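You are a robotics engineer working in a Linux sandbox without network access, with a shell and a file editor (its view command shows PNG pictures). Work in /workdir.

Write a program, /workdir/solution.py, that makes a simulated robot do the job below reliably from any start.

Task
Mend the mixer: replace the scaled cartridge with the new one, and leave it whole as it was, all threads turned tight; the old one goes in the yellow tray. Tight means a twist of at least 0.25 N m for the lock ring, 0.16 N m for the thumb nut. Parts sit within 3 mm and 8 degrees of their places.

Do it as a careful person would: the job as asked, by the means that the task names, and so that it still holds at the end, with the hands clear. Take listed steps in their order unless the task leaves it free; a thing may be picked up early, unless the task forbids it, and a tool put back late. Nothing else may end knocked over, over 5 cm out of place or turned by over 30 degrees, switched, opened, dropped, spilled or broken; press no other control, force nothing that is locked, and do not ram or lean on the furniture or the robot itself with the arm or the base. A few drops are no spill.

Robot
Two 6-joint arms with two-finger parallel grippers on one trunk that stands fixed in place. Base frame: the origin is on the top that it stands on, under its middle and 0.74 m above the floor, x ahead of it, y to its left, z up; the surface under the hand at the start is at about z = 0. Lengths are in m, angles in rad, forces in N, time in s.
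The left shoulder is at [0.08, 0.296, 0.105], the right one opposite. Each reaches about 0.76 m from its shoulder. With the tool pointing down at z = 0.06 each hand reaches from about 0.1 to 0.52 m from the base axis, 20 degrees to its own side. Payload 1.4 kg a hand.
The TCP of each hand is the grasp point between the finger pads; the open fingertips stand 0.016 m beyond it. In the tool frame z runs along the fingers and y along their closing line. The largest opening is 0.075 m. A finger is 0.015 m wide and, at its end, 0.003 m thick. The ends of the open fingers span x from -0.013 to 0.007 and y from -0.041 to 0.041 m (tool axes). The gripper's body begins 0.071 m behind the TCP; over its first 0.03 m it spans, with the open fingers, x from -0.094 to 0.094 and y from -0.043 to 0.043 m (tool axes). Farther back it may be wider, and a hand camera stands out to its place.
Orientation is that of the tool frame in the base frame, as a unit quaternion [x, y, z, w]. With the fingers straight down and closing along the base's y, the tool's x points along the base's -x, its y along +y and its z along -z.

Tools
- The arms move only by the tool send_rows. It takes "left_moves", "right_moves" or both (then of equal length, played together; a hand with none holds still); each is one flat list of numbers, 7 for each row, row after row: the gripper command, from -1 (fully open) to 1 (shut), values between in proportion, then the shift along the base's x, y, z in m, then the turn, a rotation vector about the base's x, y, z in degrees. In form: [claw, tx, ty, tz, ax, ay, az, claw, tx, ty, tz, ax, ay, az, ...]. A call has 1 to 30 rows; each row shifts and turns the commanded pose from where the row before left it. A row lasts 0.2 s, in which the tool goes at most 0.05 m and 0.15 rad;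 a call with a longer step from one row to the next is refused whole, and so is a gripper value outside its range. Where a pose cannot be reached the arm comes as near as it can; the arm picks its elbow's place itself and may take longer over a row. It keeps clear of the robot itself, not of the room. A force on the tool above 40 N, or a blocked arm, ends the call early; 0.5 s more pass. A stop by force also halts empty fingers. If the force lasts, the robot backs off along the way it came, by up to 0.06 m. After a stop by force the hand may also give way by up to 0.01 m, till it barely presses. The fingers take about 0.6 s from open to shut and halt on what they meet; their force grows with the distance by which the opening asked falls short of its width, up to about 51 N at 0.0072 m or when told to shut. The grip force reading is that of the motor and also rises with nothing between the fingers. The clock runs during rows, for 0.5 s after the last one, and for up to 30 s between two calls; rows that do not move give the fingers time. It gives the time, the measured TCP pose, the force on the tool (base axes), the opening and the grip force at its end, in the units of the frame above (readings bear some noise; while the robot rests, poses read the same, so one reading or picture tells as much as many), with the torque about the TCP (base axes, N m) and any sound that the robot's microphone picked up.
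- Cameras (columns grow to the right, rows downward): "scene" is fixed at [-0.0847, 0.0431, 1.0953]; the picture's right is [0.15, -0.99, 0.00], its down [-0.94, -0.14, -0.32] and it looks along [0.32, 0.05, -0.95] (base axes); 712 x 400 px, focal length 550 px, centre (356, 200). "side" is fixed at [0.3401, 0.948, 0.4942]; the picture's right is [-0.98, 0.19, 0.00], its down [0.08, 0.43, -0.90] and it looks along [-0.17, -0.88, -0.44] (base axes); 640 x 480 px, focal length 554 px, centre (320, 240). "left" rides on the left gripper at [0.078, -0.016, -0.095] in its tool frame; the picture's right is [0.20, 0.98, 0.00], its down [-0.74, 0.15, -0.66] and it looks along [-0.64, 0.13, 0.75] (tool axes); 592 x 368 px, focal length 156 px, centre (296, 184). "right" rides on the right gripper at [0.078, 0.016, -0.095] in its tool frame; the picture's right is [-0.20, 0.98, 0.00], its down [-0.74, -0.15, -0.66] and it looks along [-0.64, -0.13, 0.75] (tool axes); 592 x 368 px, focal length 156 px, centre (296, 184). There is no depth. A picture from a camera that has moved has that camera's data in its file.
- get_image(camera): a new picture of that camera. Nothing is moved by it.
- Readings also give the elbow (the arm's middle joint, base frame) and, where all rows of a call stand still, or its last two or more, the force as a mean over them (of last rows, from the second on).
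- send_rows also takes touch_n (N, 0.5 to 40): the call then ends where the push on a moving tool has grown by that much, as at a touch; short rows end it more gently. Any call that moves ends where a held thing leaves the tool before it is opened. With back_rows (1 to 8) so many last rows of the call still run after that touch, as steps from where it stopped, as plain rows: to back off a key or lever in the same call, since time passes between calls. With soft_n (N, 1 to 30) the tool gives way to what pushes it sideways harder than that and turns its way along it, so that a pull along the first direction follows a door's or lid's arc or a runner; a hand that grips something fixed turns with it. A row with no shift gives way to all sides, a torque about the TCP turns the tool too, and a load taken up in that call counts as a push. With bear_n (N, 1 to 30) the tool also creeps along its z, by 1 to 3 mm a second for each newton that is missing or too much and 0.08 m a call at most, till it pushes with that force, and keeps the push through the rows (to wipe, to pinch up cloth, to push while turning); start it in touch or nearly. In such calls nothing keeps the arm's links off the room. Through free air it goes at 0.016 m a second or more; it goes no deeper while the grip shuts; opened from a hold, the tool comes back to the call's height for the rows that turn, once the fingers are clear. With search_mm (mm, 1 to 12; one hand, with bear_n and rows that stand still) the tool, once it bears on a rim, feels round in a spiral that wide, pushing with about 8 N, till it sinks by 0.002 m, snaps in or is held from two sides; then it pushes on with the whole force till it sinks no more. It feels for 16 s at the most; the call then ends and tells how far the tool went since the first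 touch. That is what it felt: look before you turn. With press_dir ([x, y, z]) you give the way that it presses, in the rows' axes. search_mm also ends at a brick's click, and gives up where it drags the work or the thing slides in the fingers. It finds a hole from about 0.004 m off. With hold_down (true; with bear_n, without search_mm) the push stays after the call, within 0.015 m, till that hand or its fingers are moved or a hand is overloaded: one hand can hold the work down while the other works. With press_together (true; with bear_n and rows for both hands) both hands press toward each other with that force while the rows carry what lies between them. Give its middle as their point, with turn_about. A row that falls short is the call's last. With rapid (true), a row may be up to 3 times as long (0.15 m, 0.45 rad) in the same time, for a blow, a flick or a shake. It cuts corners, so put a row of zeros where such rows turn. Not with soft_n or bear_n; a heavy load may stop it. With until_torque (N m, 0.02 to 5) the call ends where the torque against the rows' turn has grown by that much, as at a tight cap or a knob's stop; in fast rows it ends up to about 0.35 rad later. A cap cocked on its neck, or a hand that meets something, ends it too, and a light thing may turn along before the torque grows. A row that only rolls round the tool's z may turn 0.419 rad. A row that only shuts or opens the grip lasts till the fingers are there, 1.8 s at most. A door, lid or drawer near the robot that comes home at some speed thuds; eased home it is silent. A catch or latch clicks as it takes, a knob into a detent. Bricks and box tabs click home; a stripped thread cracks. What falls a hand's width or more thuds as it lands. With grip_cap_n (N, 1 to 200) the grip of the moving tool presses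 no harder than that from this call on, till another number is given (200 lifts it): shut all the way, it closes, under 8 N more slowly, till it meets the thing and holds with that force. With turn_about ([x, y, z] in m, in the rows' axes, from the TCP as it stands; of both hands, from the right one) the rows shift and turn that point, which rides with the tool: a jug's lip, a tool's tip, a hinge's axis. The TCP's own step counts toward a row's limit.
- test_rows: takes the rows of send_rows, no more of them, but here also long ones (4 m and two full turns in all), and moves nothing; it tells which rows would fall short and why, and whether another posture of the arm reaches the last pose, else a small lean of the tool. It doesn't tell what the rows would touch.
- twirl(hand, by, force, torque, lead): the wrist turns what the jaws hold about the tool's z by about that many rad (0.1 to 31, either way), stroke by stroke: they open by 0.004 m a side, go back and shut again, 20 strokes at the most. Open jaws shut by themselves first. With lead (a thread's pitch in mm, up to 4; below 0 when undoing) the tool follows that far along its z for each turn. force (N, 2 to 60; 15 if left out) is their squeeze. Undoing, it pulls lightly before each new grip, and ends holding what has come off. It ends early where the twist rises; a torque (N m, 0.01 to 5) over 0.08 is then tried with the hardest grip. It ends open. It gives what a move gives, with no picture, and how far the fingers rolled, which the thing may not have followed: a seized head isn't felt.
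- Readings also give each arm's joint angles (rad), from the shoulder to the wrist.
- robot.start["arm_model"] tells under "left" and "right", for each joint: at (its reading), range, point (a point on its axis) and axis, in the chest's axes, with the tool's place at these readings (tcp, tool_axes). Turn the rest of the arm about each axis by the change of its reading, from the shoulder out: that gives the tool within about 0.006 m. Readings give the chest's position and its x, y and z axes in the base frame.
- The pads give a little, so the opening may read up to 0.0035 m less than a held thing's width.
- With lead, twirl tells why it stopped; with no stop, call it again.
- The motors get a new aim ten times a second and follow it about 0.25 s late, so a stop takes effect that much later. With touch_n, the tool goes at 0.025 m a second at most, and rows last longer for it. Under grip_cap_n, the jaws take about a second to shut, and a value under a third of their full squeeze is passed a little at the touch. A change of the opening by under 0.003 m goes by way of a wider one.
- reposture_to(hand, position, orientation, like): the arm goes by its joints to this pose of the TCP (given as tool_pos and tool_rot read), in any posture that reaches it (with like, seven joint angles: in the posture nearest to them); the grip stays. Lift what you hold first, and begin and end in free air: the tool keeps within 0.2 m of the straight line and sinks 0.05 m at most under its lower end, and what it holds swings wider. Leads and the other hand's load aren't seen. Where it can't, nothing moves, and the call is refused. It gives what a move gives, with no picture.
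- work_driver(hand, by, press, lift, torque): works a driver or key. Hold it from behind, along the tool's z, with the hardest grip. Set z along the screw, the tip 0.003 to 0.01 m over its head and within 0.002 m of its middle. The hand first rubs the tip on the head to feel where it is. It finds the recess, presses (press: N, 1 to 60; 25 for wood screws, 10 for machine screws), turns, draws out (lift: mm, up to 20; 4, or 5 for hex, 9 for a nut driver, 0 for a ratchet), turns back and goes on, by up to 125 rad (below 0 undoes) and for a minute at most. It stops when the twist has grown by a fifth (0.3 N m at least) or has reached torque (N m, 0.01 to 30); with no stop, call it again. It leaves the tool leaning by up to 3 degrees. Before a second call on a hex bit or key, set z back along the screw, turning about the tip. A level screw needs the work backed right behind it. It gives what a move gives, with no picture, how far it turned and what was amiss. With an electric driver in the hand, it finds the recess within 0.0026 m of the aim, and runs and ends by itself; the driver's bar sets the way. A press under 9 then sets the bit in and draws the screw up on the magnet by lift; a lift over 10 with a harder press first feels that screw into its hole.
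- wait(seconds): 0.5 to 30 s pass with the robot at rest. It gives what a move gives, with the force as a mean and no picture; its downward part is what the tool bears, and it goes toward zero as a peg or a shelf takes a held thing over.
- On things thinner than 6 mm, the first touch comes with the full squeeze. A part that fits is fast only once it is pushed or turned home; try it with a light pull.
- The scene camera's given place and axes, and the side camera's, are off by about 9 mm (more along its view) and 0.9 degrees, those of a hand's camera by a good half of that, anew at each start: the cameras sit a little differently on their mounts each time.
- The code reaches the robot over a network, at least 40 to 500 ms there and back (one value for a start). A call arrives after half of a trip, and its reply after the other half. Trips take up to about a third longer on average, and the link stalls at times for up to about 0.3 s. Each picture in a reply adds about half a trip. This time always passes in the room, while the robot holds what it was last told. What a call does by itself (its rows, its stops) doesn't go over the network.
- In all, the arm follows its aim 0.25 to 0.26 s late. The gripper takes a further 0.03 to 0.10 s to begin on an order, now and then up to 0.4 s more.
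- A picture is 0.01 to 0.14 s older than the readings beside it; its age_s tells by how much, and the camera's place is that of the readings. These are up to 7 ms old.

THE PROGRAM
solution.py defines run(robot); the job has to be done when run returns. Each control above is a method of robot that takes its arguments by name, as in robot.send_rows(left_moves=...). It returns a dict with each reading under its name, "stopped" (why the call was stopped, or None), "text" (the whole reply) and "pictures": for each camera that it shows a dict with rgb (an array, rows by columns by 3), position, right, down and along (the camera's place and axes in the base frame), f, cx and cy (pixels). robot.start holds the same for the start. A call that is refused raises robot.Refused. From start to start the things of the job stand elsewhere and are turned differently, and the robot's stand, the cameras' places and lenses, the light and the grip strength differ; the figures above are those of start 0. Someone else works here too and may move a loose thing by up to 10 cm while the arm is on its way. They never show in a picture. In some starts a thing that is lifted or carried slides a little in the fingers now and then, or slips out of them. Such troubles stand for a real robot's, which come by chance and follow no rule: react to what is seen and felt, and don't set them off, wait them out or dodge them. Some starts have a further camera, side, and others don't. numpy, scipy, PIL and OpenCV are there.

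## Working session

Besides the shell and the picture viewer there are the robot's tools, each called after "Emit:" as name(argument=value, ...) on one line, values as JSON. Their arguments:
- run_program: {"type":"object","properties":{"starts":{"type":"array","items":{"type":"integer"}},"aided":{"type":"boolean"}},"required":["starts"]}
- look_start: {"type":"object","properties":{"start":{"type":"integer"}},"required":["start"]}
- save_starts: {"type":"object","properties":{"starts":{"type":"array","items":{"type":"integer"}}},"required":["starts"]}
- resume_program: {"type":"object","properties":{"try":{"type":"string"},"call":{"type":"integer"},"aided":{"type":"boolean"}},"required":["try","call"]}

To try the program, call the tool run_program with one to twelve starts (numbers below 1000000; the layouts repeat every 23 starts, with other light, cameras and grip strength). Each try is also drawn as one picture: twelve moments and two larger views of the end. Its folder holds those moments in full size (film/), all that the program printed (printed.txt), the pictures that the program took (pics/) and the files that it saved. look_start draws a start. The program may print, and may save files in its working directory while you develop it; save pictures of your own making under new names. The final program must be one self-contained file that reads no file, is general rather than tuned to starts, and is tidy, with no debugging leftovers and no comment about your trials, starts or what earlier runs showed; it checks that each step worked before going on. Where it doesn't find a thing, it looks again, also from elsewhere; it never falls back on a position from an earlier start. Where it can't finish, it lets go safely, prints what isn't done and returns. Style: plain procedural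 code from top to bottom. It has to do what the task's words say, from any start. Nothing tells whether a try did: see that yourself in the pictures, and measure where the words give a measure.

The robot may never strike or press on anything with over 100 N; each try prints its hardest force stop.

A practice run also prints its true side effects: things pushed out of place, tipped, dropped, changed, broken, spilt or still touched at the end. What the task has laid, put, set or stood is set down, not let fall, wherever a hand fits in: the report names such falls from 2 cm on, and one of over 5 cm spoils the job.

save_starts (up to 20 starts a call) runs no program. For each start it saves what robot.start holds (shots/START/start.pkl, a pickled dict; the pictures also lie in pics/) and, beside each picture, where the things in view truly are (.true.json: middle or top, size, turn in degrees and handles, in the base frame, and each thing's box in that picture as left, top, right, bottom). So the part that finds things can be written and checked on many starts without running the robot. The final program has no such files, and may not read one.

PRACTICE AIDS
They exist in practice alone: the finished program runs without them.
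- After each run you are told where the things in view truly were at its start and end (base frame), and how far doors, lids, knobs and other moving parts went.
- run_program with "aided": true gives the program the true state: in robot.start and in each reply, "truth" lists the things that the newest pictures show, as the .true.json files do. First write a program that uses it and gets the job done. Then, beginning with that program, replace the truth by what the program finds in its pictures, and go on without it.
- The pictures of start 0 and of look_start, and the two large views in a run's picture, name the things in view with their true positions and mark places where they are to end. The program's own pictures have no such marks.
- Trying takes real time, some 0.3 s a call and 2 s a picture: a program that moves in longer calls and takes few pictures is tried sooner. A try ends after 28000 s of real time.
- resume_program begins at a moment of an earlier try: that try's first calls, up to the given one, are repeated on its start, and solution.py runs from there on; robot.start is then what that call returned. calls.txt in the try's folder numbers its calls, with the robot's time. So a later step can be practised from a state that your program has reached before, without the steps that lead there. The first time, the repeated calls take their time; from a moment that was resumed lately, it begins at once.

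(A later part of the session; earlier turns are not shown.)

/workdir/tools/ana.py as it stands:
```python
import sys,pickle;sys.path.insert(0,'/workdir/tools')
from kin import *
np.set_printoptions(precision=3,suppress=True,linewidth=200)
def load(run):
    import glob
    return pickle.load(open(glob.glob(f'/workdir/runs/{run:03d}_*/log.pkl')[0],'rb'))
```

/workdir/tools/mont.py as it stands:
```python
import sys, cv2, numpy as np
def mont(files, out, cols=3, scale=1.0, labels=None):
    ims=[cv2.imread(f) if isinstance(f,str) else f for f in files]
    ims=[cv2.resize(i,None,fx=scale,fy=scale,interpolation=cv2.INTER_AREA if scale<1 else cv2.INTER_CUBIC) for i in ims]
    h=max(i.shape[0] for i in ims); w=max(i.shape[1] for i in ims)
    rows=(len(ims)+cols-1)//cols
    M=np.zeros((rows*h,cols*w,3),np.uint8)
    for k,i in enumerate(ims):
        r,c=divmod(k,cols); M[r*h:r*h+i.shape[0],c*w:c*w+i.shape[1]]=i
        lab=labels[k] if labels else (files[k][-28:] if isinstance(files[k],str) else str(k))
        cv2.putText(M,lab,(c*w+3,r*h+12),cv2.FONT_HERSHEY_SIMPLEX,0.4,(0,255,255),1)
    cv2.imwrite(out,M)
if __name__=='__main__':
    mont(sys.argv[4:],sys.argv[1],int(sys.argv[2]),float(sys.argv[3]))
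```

View /workdir/v/a.png

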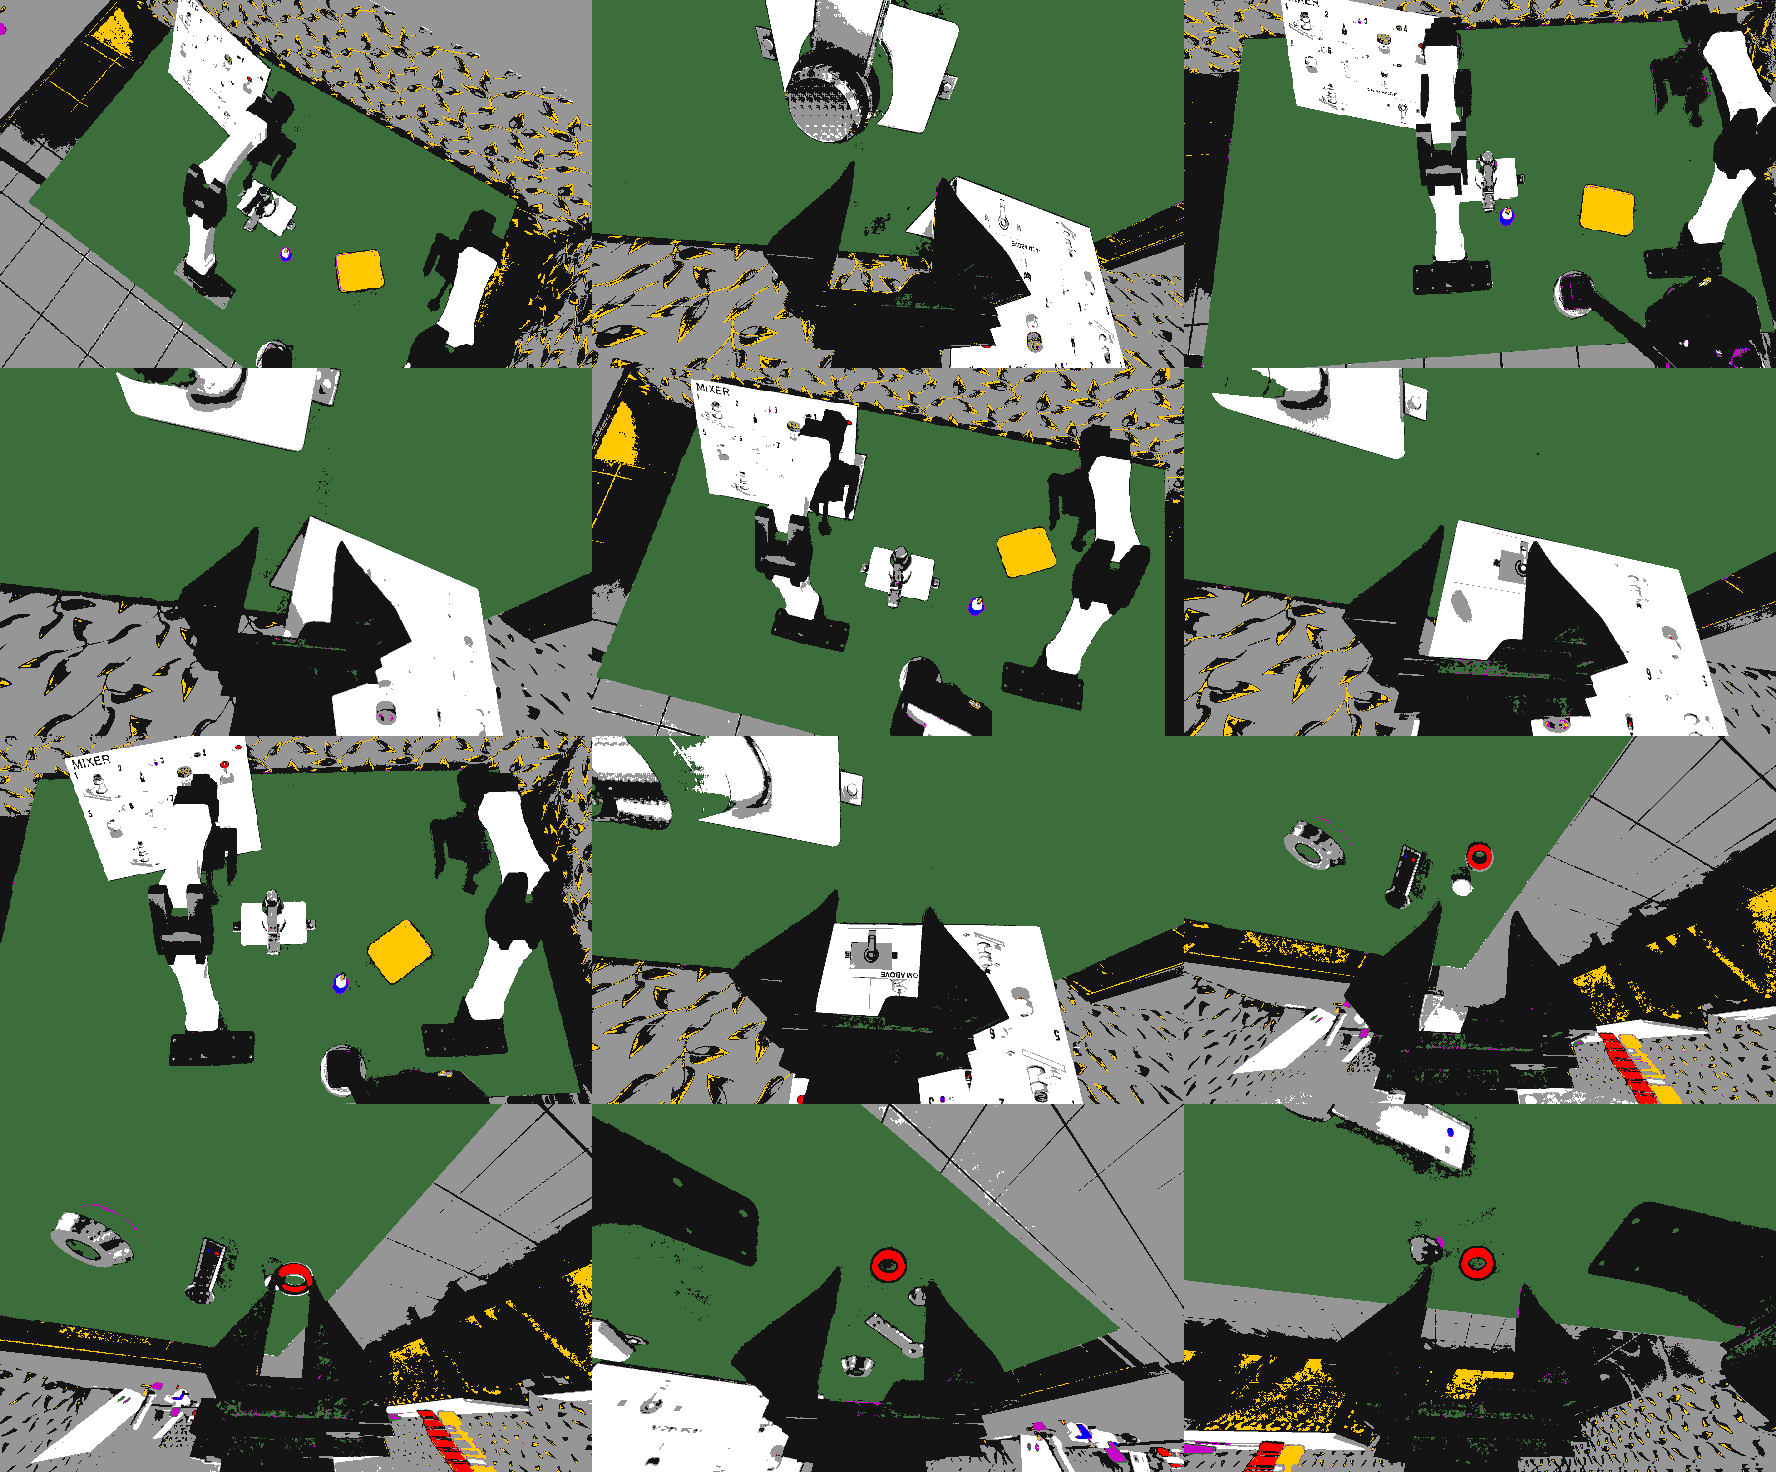

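```bash
cd /workdir; ls; ls src dev tools; cat src/1_arm.py
```

```text
b.sh
dev
pics
runs
shots
solution.py
src
start0
tools
v
dev:
an.py
base.py
base_old.py
e1.py
e10.py
e11.py
e12.py
e13.py
e14.py
e15.py
e2.py
e3.py
e4.py
e5.py
e6.py
e7.py
e8.py
e9.py
jo.py
km.py
loc.py
loc_old.py
plate1.py
plate2.py
plate3.py
plate4.py
plate5.py
tips1.py
tips2.py

src:
1_arm.py
2_see.py

tools:
V.py
ana.py
crop.py
jd.py
kin.py
lay.py
mont.py
old.py
p.sh
vis.py
"""Replace the cartridge of a mixer tap, using the left arm and its camera.

The arm is soft and its readings are off, so its errors are estimated from the outline of the
mixer's base plate, its friction is learnt as it moves, and every contact is made by pressing
gently until the hand stops sinking. Lengths are in m, angles in rad.
"""
from types import SimpleNamespace

import cv2
import numpy as np
from scipy.ndimage import gaussian_filter1d
from scipy.optimize import least_squares
from scipy.spatial.transform import Rotation

deg = np.radians
UP = np.array([0., 0., 1.])
JOINTS = [0, 1, 3, 4, 5, 6]          # the entries of a joint reading that are real joints
FINGERTIP = np.array([0., 0., .014])  # from the TCP; "the hand" always means this point
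FULL_OPENING = .075
FULL_GRIP = 200
LEAN = deg(13)                       # the wrist reaches above the mixer only with the tool leaning
TRAVEL_HEIGHT = .19
TRAVEL_RADIUS = .26

# What is estimated: offsets of joints 2 to 6, tilt of the arm's foot (2), its height, the mixer's
# x, y and turn, and the play of each joint at the moment of the newest picture.
LASTING = 11
ESTIMATE_START = np.r_[.008, .008, -.04, 0, 0, 0, -.022, -.002, np.zeros(9)]
ESTIMATE_SPREAD = np.r_[.012, .012, .03, .02, .06, .008, .01, .004, .015, .015, .1,
                        .003, .001, .001, .002, .002, .002]

now = SimpleNamespace()              # everything known about the arm and the work


class Stuck(Exception):
    """A step cannot be done."""


class Dropped(Stuck):
    """The held part has left the fingers."""


# ---------------------------------------------------------------- geometry

def turn(vector):
    return Rotation.from_rotvec(vector).as_matrix()


def turn_vector(matrix):
    return Rotation.from_matrix(matrix).as_rotvec()


def spin(yaw):
    return turn(UP * yaw)


def tool_axes(yaw, lean=LEAN):
    """Fingers down, leaning outward along the heading `yaw` and closing across it."""
    return spin(yaw) @ turn([0, -lean, 0]) @ np.diag([-1., 1., -1.])


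def heading(axes):
    return np.arctan2(-axes[0, 1], axes[1, 1])


def wrap(angle):
    return (angle + np.pi) % (2 * np.pi) - np.pi


def at_height(point, z):
    return np.array([point[0], point[1], z])


def around_arm(radius, azimuth, z):
    return now.foot + [radius * np.cos(azimuth), radius * np.sin(azimuth), z]


def azimuth_of(point):
    return np.arctan2(point[1] - now.foot[1], point[0] - now.foot[0])


def apart(a, b):
    return np.hypot(a[0] - b[0], a[1] - b[1])


def nearest_rotation(matrix):
    u, _, vt = np.linalg.svd(np.array(matrix, float))
    return u @ vt


# ---------------------------------------------------------------- kinematics

def read_model(start):
    model, chest = start["arm_model"]["left"], np.array(start["chest position"])
    axes = np.array(model["axis"])[JOINTS]
    now.joint_axes = axes / np.linalg.norm(axes, axis=1, keepdims=True)
    now.joint_points = np.array(model["point"])[JOINTS] + chest
    now.home = np.array(model["at"])[JOINTS]
    now.home_pose = np.array(model["tcp"]) + chest, nearest_rotation(model["tool_axes"]).T
    now.limits = np.array(model["range"])[JOINTS].T
    now.foot = at_height(now.joint_points[0], 0)


def forward(q):
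    """Position, axes and Jacobian of the TCP as the robot itself reckons them."""
    rotation, shift, axes, points = np.eye(3), np.zeros(3), [], []
    for axis, point, step in zip(now.joint_axes, now.joint_points,
                                 turn(now.joint_axes * (q - now.home)[:, None])):
        axes.append(rotation @ axis)
        points.append(rotation @ point + shift)
        rotation = rotation @ step
        shift = points[-1] - rotation @ point
    tcp = rotation @ now.home_pose[0] + shift
    jacobian = np.hstack([np.cross(axes, tcp - np.array(points)), axes]).T
    return tcp, rotation @ now.home_pose[1], jacobian


def inverse(position, axes, q):
    q = np.array(q, float)
    for _ in range(60):
        p, r, jacobian = forward(q)
        error = np.r_[position - p, turn_vector(axes @ r.T)]
        if np.abs(error).max() < 1e-6:
            break
        step = np.linalg.solve(jacobian.T @ jacobian + 1e-6 * np.eye(6), jacobian.T @ error)
        q += step * min(1, .4 / np.abs(step).max())
    q[5] = wrap(q[5])
    return q


def arm_errors(estimate):
    return np.r_[0, estimate[:5]] + estimate[LASTING:], turn([estimate[5], estimate[6], 0]), UP * estimate[7]


def hand(q=None, estimate=None):
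    """Where the fingertips truly are, and the tool's axes."""
    offsets, tilt, rise = arm_errors(now.estimate if estimate is None else estimate)
    p, r, _ = forward((now.q if q is None else q) + offsets)
    return tilt @ (p + r @ FINGERTIP - now.foot) + now.foot + rise, tilt @ r


def joints_for(position, axes, q=None):
    """Joint readings that put the hand there. Where the wrist would pass its limit, it leans more."""
    if q is None:
        q = now.home + np.r_[azimuth_of(position) - azimuth_of(now.home_pose[0]), np.zeros(5)]
    offsets, tilt, rise = arm_errors(now.estimate)
    position, axes, q = tilt.T @ (position - now.foot - rise) + now.foot, tilt.T @ axes, q + offsets
    for _ in range(12):
        q = inverse(position - axes @ FINGERTIP, axes, q)
        excess = q[3] - offsets[3] - (now.limits[1, 3] - .03)
        if excess < 1e-4:
            break
        axes = turn(-.55 * excess * forward(q)[2][3:, 3]) @ axes
    return q - offsets


def reachable(position, axes):
    q = joints_for(position, axes)
    p, r = hand(q)
    return (np.all(q > now.limits[0] + .02) and np.all(q < now.limits[1] - .02)
            and np.linalg.norm(p - position) < .001 and np.linalg.norm(turn_vector(r @ axes.T)) < deg(1))


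# ---------------------------------------------------------------- motion

def note_reading(reply):
    now.reading = reply
    now.q = inverse(np.array(reply["left_tool_pos"]), Rotation.from_quat(reply["left_tool_rot"]).as_matrix(),
                    np.array(reply["left_joint angles"])[JOINTS])


def opening():
    return now.reading["left_gripper_width"]


def twist():
    return now.reading["left_ft_torque"][2]


def reposture(side, position, axes, **options):
    note_reading(now.robot.reposture_to(hand=side, position=[float(v) for v in position],
                                        orientation=Rotation.from_matrix(axes).as_quat().tolist(), **options))


def renew_aim():
    """After a call that ended early the commanded pose is only roughly known: set it anew."""
    aim = np.clip(now.q, now.limits[0] + .03, now.limits[1] - .03)
    try:
        reposture("left", *forward(aim)[:2], like=np.insert(aim, 2, 0).tolist())
    except now.robot.Refused:
        return
    now.aim, now.aim_known = aim, True


def send(rows):
    """Play rows. True if all of them were played."""
    for first in range(0, len(rows), 30):
        reply = now.robot.send_rows(left_moves=np.ravel(rows[first:first + 30]).tolist(), grip_cap_n=now.squeeze)
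        note_reading(reply)
        now.heard = reply["text"]
        if reply["stopped"] or "out of reach" in reply["text"]:
            now.aim, now.aim_known = now.q, False
            return False
    return True


def follow(path, touching=False):
    """Go through joint readings; a plain number in the path is an opening for the fingers.

    A joint stops short of its aim by its friction, so each aim leads by that much in the way the
    joint is going. Moves through free air improve the figures for this."""
    rows, aim, at = [], now.aim, now.q
    lead, way = aim - at, np.zeros(6)
    for item in path:
        if np.isscalar(item):
            rows += [[now.claw] + [0] * 6] * bool(rows)
            now.claw = float(np.clip(1 - 2 * item / FULL_OPENING, -1, 1))
            rows.append([now.claw] + [0] * 6)
            continue
        moves = np.abs(item - at) > 7e-4
        way, at = np.where(moves, np.sign(item - at), way), np.where(moves, item, at)
        lead = np.where(moves, now.sag + way * now.friction, lead)
        goal = np.clip(at + lead, now.limits[0] + .004, now.limits[1] - .004)
        (p0, r0, _), (p1, r1, _) = forward(aim), forward(goal)
        shift, rotation = p1 - p0, turn_vector(r1 @ r0.T)
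        count = int(max(np.linalg.norm(shift) / .049, np.linalg.norm(rotation) / .149)) + 1
        rows += [[now.claw, *shift / count, *np.degrees(rotation) / count]] * count
        aim = goal
    before, done = now.q, send(rows + [[now.claw] + [0] * 6])
    if done:
        now.aim = aim
        if now.aim_known and not touching:
            miss = np.clip(at - now.q, -.005, .005) * (np.abs(now.q - before) > .004) * np.abs(way)
            now.sag = now.sag + .3 * miss
            now.friction = np.clip(now.friction + .15 * miss * way, .002, .03)
    if now.held and opening() < now.held.width - .004:
        now.held = None
        raise Dropped("the part slipped out of the fingers")
    return done


def through(poses, q=None):
    path = [now.q if q is None else q]
    for position, axes in poses:
        path.append(joints_for(position, axes, path[-1]))
    return path[1:]


def straight(position, axes, step):
    p, r = hand()
    rotation = turn_vector(axes @ r.T)
    count = int(max(np.linalg.norm(position - p) / step, np.linalg.norm(rotation) / .1)) + 1
    return through((p + (position - p) * t, turn(rotation * t) @ r) for t in np.arange(1, count + 1) / count)


def arc(position, first, last):
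    """The hand's path for turning about the upright through `position` between two headings."""
    count = int(abs(last - first) / .125) + 1
    return through((position, tool_axes(yaw)) for yaw in np.linspace(first, last, count + 1)[1:])


def sweep(first, last):
    """An even path between two joint readings."""
    count = int(np.linalg.norm(last - first) / .125) + 1
    return list(np.linspace(first, last, count + 1)[1:])


def go(position, axes, step=.02, touching=False):
    return follow(straight(position, axes, step), touching)


def grip(width, squeeze=FULL_GRIP):
    now.squeeze = squeeze
    follow([width], touching=True)


def rise(height=TRAVEL_HEIGHT):
    p, r = hand()
    if p[2] < height - .01:
        go(at_height(p, height), r, .012)
    if not now.aim_known:
        renew_aim()


def travel(position, axes):
    """Go over everything on the table to a pose, coming down to it from above."""
    for _ in range(2):
        rise()
        above = at_height(position, max(TRAVEL_HEIGHT, position[2]))
        stops = [now.q, joints_for(above, axes)]
        azimuths = azimuth_of(hand()[0]), azimuth_of(position)
        if max(azimuths) > 0 and min(azimuths) < deg(55) and abs(azimuths[1] - azimuths[0]) > deg(25):
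            inner = sorted(np.clip(deg([0, 50]), min(azimuths), max(azimuths)), key=lambda a: abs(a - azimuths[0]))
            stops[1:1] = [joints_for(around_arm(TRAVEL_RADIUS, a, above[2]), tool_axes(a)) for a in inner]
        path = [q for first, last in zip(stops, stops[1:]) for q in sweep(first, last)]
        heights = np.linspace(above[2], position[2], int((above[2] - position[2]) / .025) + 2)[1:]
        if follow(path + through(((at_height(position, z), axes) for z in heights), stops[-1])):
            return
    raise Stuck("the arm cannot get to " + str(np.round(position, 2)))


def press_down(position, axes, lowest, push=.009):
    """Sink along the upright through `position` until something stops the hand, which then presses
    with about 1 N for each mm of `push`. False if nothing did above the height `lowest`."""
    while hand()[0][2] > lowest:
        before = hand()[0][2]
        go(at_height(position, before - push), axes, .005, touching=True)
        if before - hand()[0][2] < .002:
            return True
    return False


def relax():
    """Stay in place and stop pressing."""
    p0, r0, _ = forward(now.aim)
    aim = np.clip(now.q + now.sag, now.limits[0] + .004, now.limits[1] - .004)
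    p1, r1, _ = forward(aim)
    if send([[now.claw, *(p1 - p0) / 3, *np.degrees(turn_vector(r1 @ r0.T)) / 3]] * 3):
        now.aim = aim
```

```bash
cd /workdir; cat src/2_see.py; cat tools/old.py
```

```text
# ---------------------------------------------------------------- shapes
# A shape is a list of convex pieces, each given by points on it.

def lathe(*profile, count=40):
    a = np.arange(count) * 2 * np.pi / count
    return np.vstack([np.c_[r * np.cos(a), r * np.sin(a), np.full(count, z)] for r, z in profile])


def box(xs, ys, zs, rounding=0):
    corners = np.array([[x, y, z] for x in np.add(xs, [rounding, -rounding])
                        for y in np.add(ys, [rounding, -rounding]) for z in np.add(zs, [rounding, -rounding])])
    if not rounding:
        return corners
    ball = lathe(*[(np.cos(e), np.sin(e)) for e in np.linspace(-np.pi / 2, np.pi / 2, 13)], count=16)
    return (corners[:, None] + rounding * ball).reshape(-1, 3)


def placed(shape, position, axes):
    return [piece @ axes.T + position for piece in shape]


def fingers(width):
    """Both fingers in the hand's frame."""
    levels = [box((-.0048, .0071), (-.0001, .0027), (-.001, -.001)),
              box((-.0274, .0068), (.0006, .0075), (-.027, -.027)),
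              box((-.0545, .007), (.0027, .0197), (-.057, -.057))]
    return [(np.vstack(levels[k:k + 2]) + [0, width / 2, 0]) * [1, side, 1] for side in (1, -1) for k in (0, 1)]


PALM = box((-.058, .04), (-.094, .094), (-.13, -.078))
CAMERA_PLACE = np.array([.078, -.016, -.1091])
CAMERA_AXES = turn(deg([-34.335, -27.945, 74.696]))

# The mixer, from the foot of its axis, with the spout along -x.
PLATE = box((-.0498, .0552), (-.085, .085), (.002, .024), .0074)
ON_PLATE = [lathe((.030, .018), (.028, .11), (.017, .162)), box((-.082, 0), (-.02, .02), (.132, .148)),
            box((-.1, 0), (-.014, .014), (.05, .082)),
            box((-.013, .013), (-.108, -.088), (0, .004)), box((-.013, .013), (.088, .108), (0, .004))]
STUD_TOP = .156


def mixer(estimate=None):
    x, y, yaw = (now.estimate if estimate is None else estimate)[8:LASTING]
    return np.array([x, y, 0]), spin(yaw)


# ---------------------------------------------------------------- colours
# Pictures are divided by the table's colour, which takes out exposure and colour cast.

def hues(rgb):
    r, g, b = np.moveaxis(np.log(np.maximum(rgb, 0) + .1), -1, 0)
    return r - g, b - g, rgb[..., 1]


def balanced(rgb):
    rgb = np.asarray(rgb, np.float32)
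    small = cv2.blur(rgb, (5, 5))[::4, ::4].reshape(-1, 3)
    greenness = small[:, 1] / (small[:, 0] + 15)
    table = np.median(small[greenness >= np.percentile(greenness, 85)], axis=0)
    table = np.median(small[coloured(small / table, "table")], axis=0)
    return rgb / table


def coloured(rgb, colour):
    red, blue, light = hues(rgb)
    if colour == "table":
        return (np.abs(red) < .13) & (np.abs(blue) < .2)
    if colour == "white":
        return (red > .1) & (red < .5) & (blue > .03) & (blue < .45) & (light > 1.15)
    if colour == "dark":
        return (red > .05) & (light < .85)
    if colour == "chrome":
        return (red > .13) & (red < .7) & (blue > -.35)
    if colour == "red":
        return (red > .65) & (red + blue > .35)
    if colour == "blue":
        return (blue > .4) & (blue - red > .4)
    return (blue < -.4) & (red > .1) & (red + blue < .35)


# For each colour, a mix of the channels that is higher on it than on the table.
CONTRAST = {"white": [.5, 0, .5], "dark": [-.3, -.6, -.1], "chrome": [1.5, -1.5, 0],
            "red": [.5, -.5, 0], "blue": [0, -.7, .7], "yellow": [.6, 0, -.6]}


# ---------------------------------------------------------------- cameras

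def take_picture(camera):
    picture = now.robot.get_image(camera=camera)["pictures"][camera]
    return SimpleNamespace(rgb=balanced(picture["rgb"]), f=picture["f"],
                           centre=np.array([picture["cx"], picture["cy"]]) - .5,
                           position=np.array(picture["position"], float), hidden=[],
                           axes=nearest_rotation([picture["right"], picture["down"], picture["along"]]).T)


def on_hand(view, position, axes, mount=None):
    """The hand camera's picture as seen from a given pose of the hand."""
    mount = now.mount if mount is None else mount
    return SimpleNamespace(**{**vars(view), "position": position + axes @ (CAMERA_PLACE + mount[:3]),
                              "axes": axes @ turn(mount[3:]) @ CAMERA_AXES})


def look():
    view = on_hand(take_picture("left"), *hand())
    own = fingers(opening()) + [PALM]
    if now.held:
        own += placed(PARTS[now.held.name].solid, now.held.position, now.held.axes)
    view.hidden = placed(own, *hand())
    return view


def project(view, points):
    local = (points - view.position) @ view.axes
    return view.f * local[..., :2] / np.maximum(local[..., 2:], 1e-3) + view.centre


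def on_plane(view, pixels, z):
    rays = np.concatenate([(pixels - view.centre) / view.f, np.ones_like(pixels[..., :1])], -1) @ view.axes.T
    return view.position + rays * (z - view.position[2]) / rays[..., 2:]


def cover(view, shape, margin=0):
    """Mask of the pixels that a shape covers."""
    mask = np.zeros(view.rgb.shape[:2], np.uint8)
    for piece in shape:
        pixels = np.round(np.clip(project(view, piece), -3000, 3000) * 8).astype(np.int32)
        cv2.fillConvexPoly(mask, cv2.convexHull(pixels), 1, shift=3)
    return cv2.dilate(mask, cv2.getStructuringElement(cv2.MORPH_ELLIPSE, (2 * margin + 1,) * 2))


def sample(image, pixels, method=cv2.INTER_LINEAR):
    pixels = np.atleast_3d(pixels.T).T.astype(np.float32)
    return cv2.remap(image, pixels[..., 0], pixels[..., 1], method)


CELL = .002
GRID = np.stack(np.meshgrid(np.arange(-.1, .7, CELL), np.arange(-.5, .8, CELL), [0.], indexing="ij"), -1)[:, :, 0]


def from_above(view, colour, z):
    """Where on GRID, at the height z, the picture has a colour."""
    mask = coloured(view.rgb, colour) & (cover(view, view.hidden, 3) == 0)
    return (sample(mask.astype(np.float32), project(view, GRID + UP * z)) > .5).astype(np.uint8)


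# ---------------------------------------------------------------- fitting outlines

def outline(view, shape, hidden):
    """Visible spots on a shape's outline: each lies between two of its points and has a normal."""
    height, width = view.rgb.shape[:2]
    pixels = [project(view, piece) for piece in shape]
    hulls = [cv2.convexHull(p.astype(np.float32), returnPoints=False)[:, 0] for p in pixels]
    sides = [np.roll(p[h], -1, 0) - p[h] for p, h in zip(pixels, hulls)]
    lengths = [np.linalg.norm(s, axis=1) + 1e-9 for s in sides]
    normals = [np.c_[s[:, 1], -s[:, 0]] / n[:, None] for s, n in zip(sides, lengths)]
    mask, spots, first = cover(view, hidden, 2), [], 0
    for k, hull in enumerate(hulls):
        along = np.r_[0, np.cumsum(lengths[k])]
        marks = np.arange(1e-10, along[-1], max(1.7, along[-1] / 400))
        side = np.searchsorted(along, marks) - 1
        i, j, n = hull[side], np.roll(hull, -1)[side], normals[k][side]
        blend = ((marks - along[side]) / lengths[k][side])[:, None]
        at = project(view, shape[k][i] * (1 - blend) + shape[k][j] * blend)
        shown = (at > 4).all(1) & (at < [width - 5, height - 5]).all(1)
        shown &= sample(mask, at, cv2.INTER_NEAREST)[0] == 0
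        for other in set(range(len(shape))) - {k}:
            reach = (pixels[other][hulls[other]] * normals[other]).sum(1)
            shown &= ((at + n) @ normals[other].T - reach).max(1) > .7
        spots.append([v[shown] for v in (i + first, j + first, blend, n, at)])
        first += len(shape[k])
    return [np.concatenate(column) for column in zip(*spots)]


def match_outline(view, shape, colour, reach):
    """Pair the spots of the outline with edges of the colour up to `reach` pixels from them."""
    i, j, blend, normal, at = outline(view, shape, view.hidden)
    if not len(i):
        return (i, j, blend, normal, at), 0
    steps = np.arange(-reach - 3, reach + 3.01, .25)
    pixels = at[:, None] + steps[:, None] * normal[:, None]
    tangent = np.c_[-normal[:, 1], normal[:, 0]][:, None]
    rgb = sum(sample(view.rgb, pixels + side * tangent, cv2.INTER_CUBIC) for side in (-.7, 0, .7)) / 3
    fall = -4 * gaussian_filter1d(rgb @ CONTRAST[colour], 2., axis=1, order=1)
    inside = coloured(rgb, colour)
    edge = (fall >= np.roll(fall, 1, 1)) & (fall > np.roll(fall, -1, 1)) & np.roll(inside, 7, 1)
    edge &= np.roll(coloured(rgb, "table") if colour == "white" else ~inside | (colour == "dark"), -10, 1)
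    strength = (fall * edge)[:, 12:-12]
    best, rows = strength.argmax(1) + 12, np.arange(len(i))
    before, peak, after = fall[rows, best - 1], fall[rows, best], fall[rows, best + 1]
    offset = steps[best] + .125 * (before - after) / np.minimum(before - 2 * peak + after, -1e-6)
    found = strength.max(1) > .035
    return [v[found] for v in (i, j, blend, normal, at + offset[:, None] * normal)], len(i)


def misfit(view, shape, pairs):
    i, j, blend, normal, edge = pairs
    points = np.vstack(shape)
    return ((project(view, points[i] * (1 - blend) + points[j] * blend) - edge) * normal).sum(1)


def fit_outline(scene, start, covariance, colour, reaches):
    """Adjust the numbers x until the shapes fit their pictures; scene(x) lists (view, shape).

    Gives x, its covariance, and the number and share of spots that fit in the last picture."""
    x, weight = start, np.linalg.inv(np.linalg.cholesky(covariance))
    for reach in reaches:
        matches = [match_outline(view, shape, colour, reach) for view, shape in scene(x)]

        def residuals(x):
            r = np.concatenate([misfit(*seen, m[0]) for seen, m in zip(scene(x), matches)]) / (.3 + .15 * reach)
            return np.r_[1.5 * np.sign(r) * np.sqrt(np.log1p(r * r)), weight @ (x - start)]

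        result = least_squares(residuals, x, x_scale=.01, ftol=1e-4)
        x = result.x
    count = int((np.abs(misfit(*scene(x)[-1], matches[-1][0])) < 1).sum())
    return SimpleNamespace(x=x, covariance=np.linalg.inv(result.jac.T @ result.jac),
                           count=count, share=count / max(matches[-1][1], 1))
# views (new style) from old exploration logs
import sys;sys.path.insert(0,'/workdir/tools')
import ana,kin as K,pickle,glob,numpy as np
from mont import mont
for f in sorted(glob.glob('/workdir/src/[123]*.py')):exec(open(f).read())
_s=pickle.load(open('/workdir/shots/20/start.pkl','rb'));_M=K.make_model(_s,'left');read_model(_s)
def oldviews(run):
    out={}
    for d in ana.load(run):
        if 'q' in d and 'left' in d.get('pictures',{}):
            x=d['off'];p,R,_=K.fk(_M,d['q']+x[:6]+x[11:17]);Q=K.rotv([x[6],x[7],0]);F=np.array([.06,.3,0]);p=Q@(p-F)+F+x[8:11];R=Q@R;p=p+R@FINGERTIP
            pic=d['pictures']['left'];v=SimpleNamespace(rgb=balanced(pic['rgb']),raw=np.asarray(pic['rgb']),f=pic['f'],centre=np.array([pic['cx'],pic['cy']])-.5)
            v=on_hand(v,p,R,d['mount']);v.w=d['state']['left_gripper_width'];v.hidden=placed(fingers(v.w)+[PALM],p,R);v.hand=p,R
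            v.truth={t['name']:t for t in d.get('truth',[])};v.force=d['state']['left_gripper_force'];out[d['n']]=v
    return out
def show(v,shapes,c=None,s=50,size=360,pts=None):
    c=project(v,np.vstack(shapes[0]).mean(0)) if c is None else np.array(c,float);z=size/(2*s)
    im=cv2.warpAffine(np.ascontiguousarray(v.raw[:,:,::-1]),np.array([[z,0,size/2-z*c[0]],[0,z,size/2-z*c[1]]]),(size,size),flags=cv2.INTER_CUBIC)
    for sh,col in zip(shapes,[(0,255,255),(255,0,255),(255,255,0)]):
        for P in sh:cv2.polylines(im,[cv2.convexHull(np.round(((np.clip(project(v,P),-900,1500)-c)*z+size/2)*8).astype(np.int32))],True,col,1,cv2.LINE_AA,3)
    if pts is not None:
        for p in pts:cv2.circle(im,tuple(np.round((p-c)*z+size/2).astype(int)),1,(0,0,255),-1)
    return im
```

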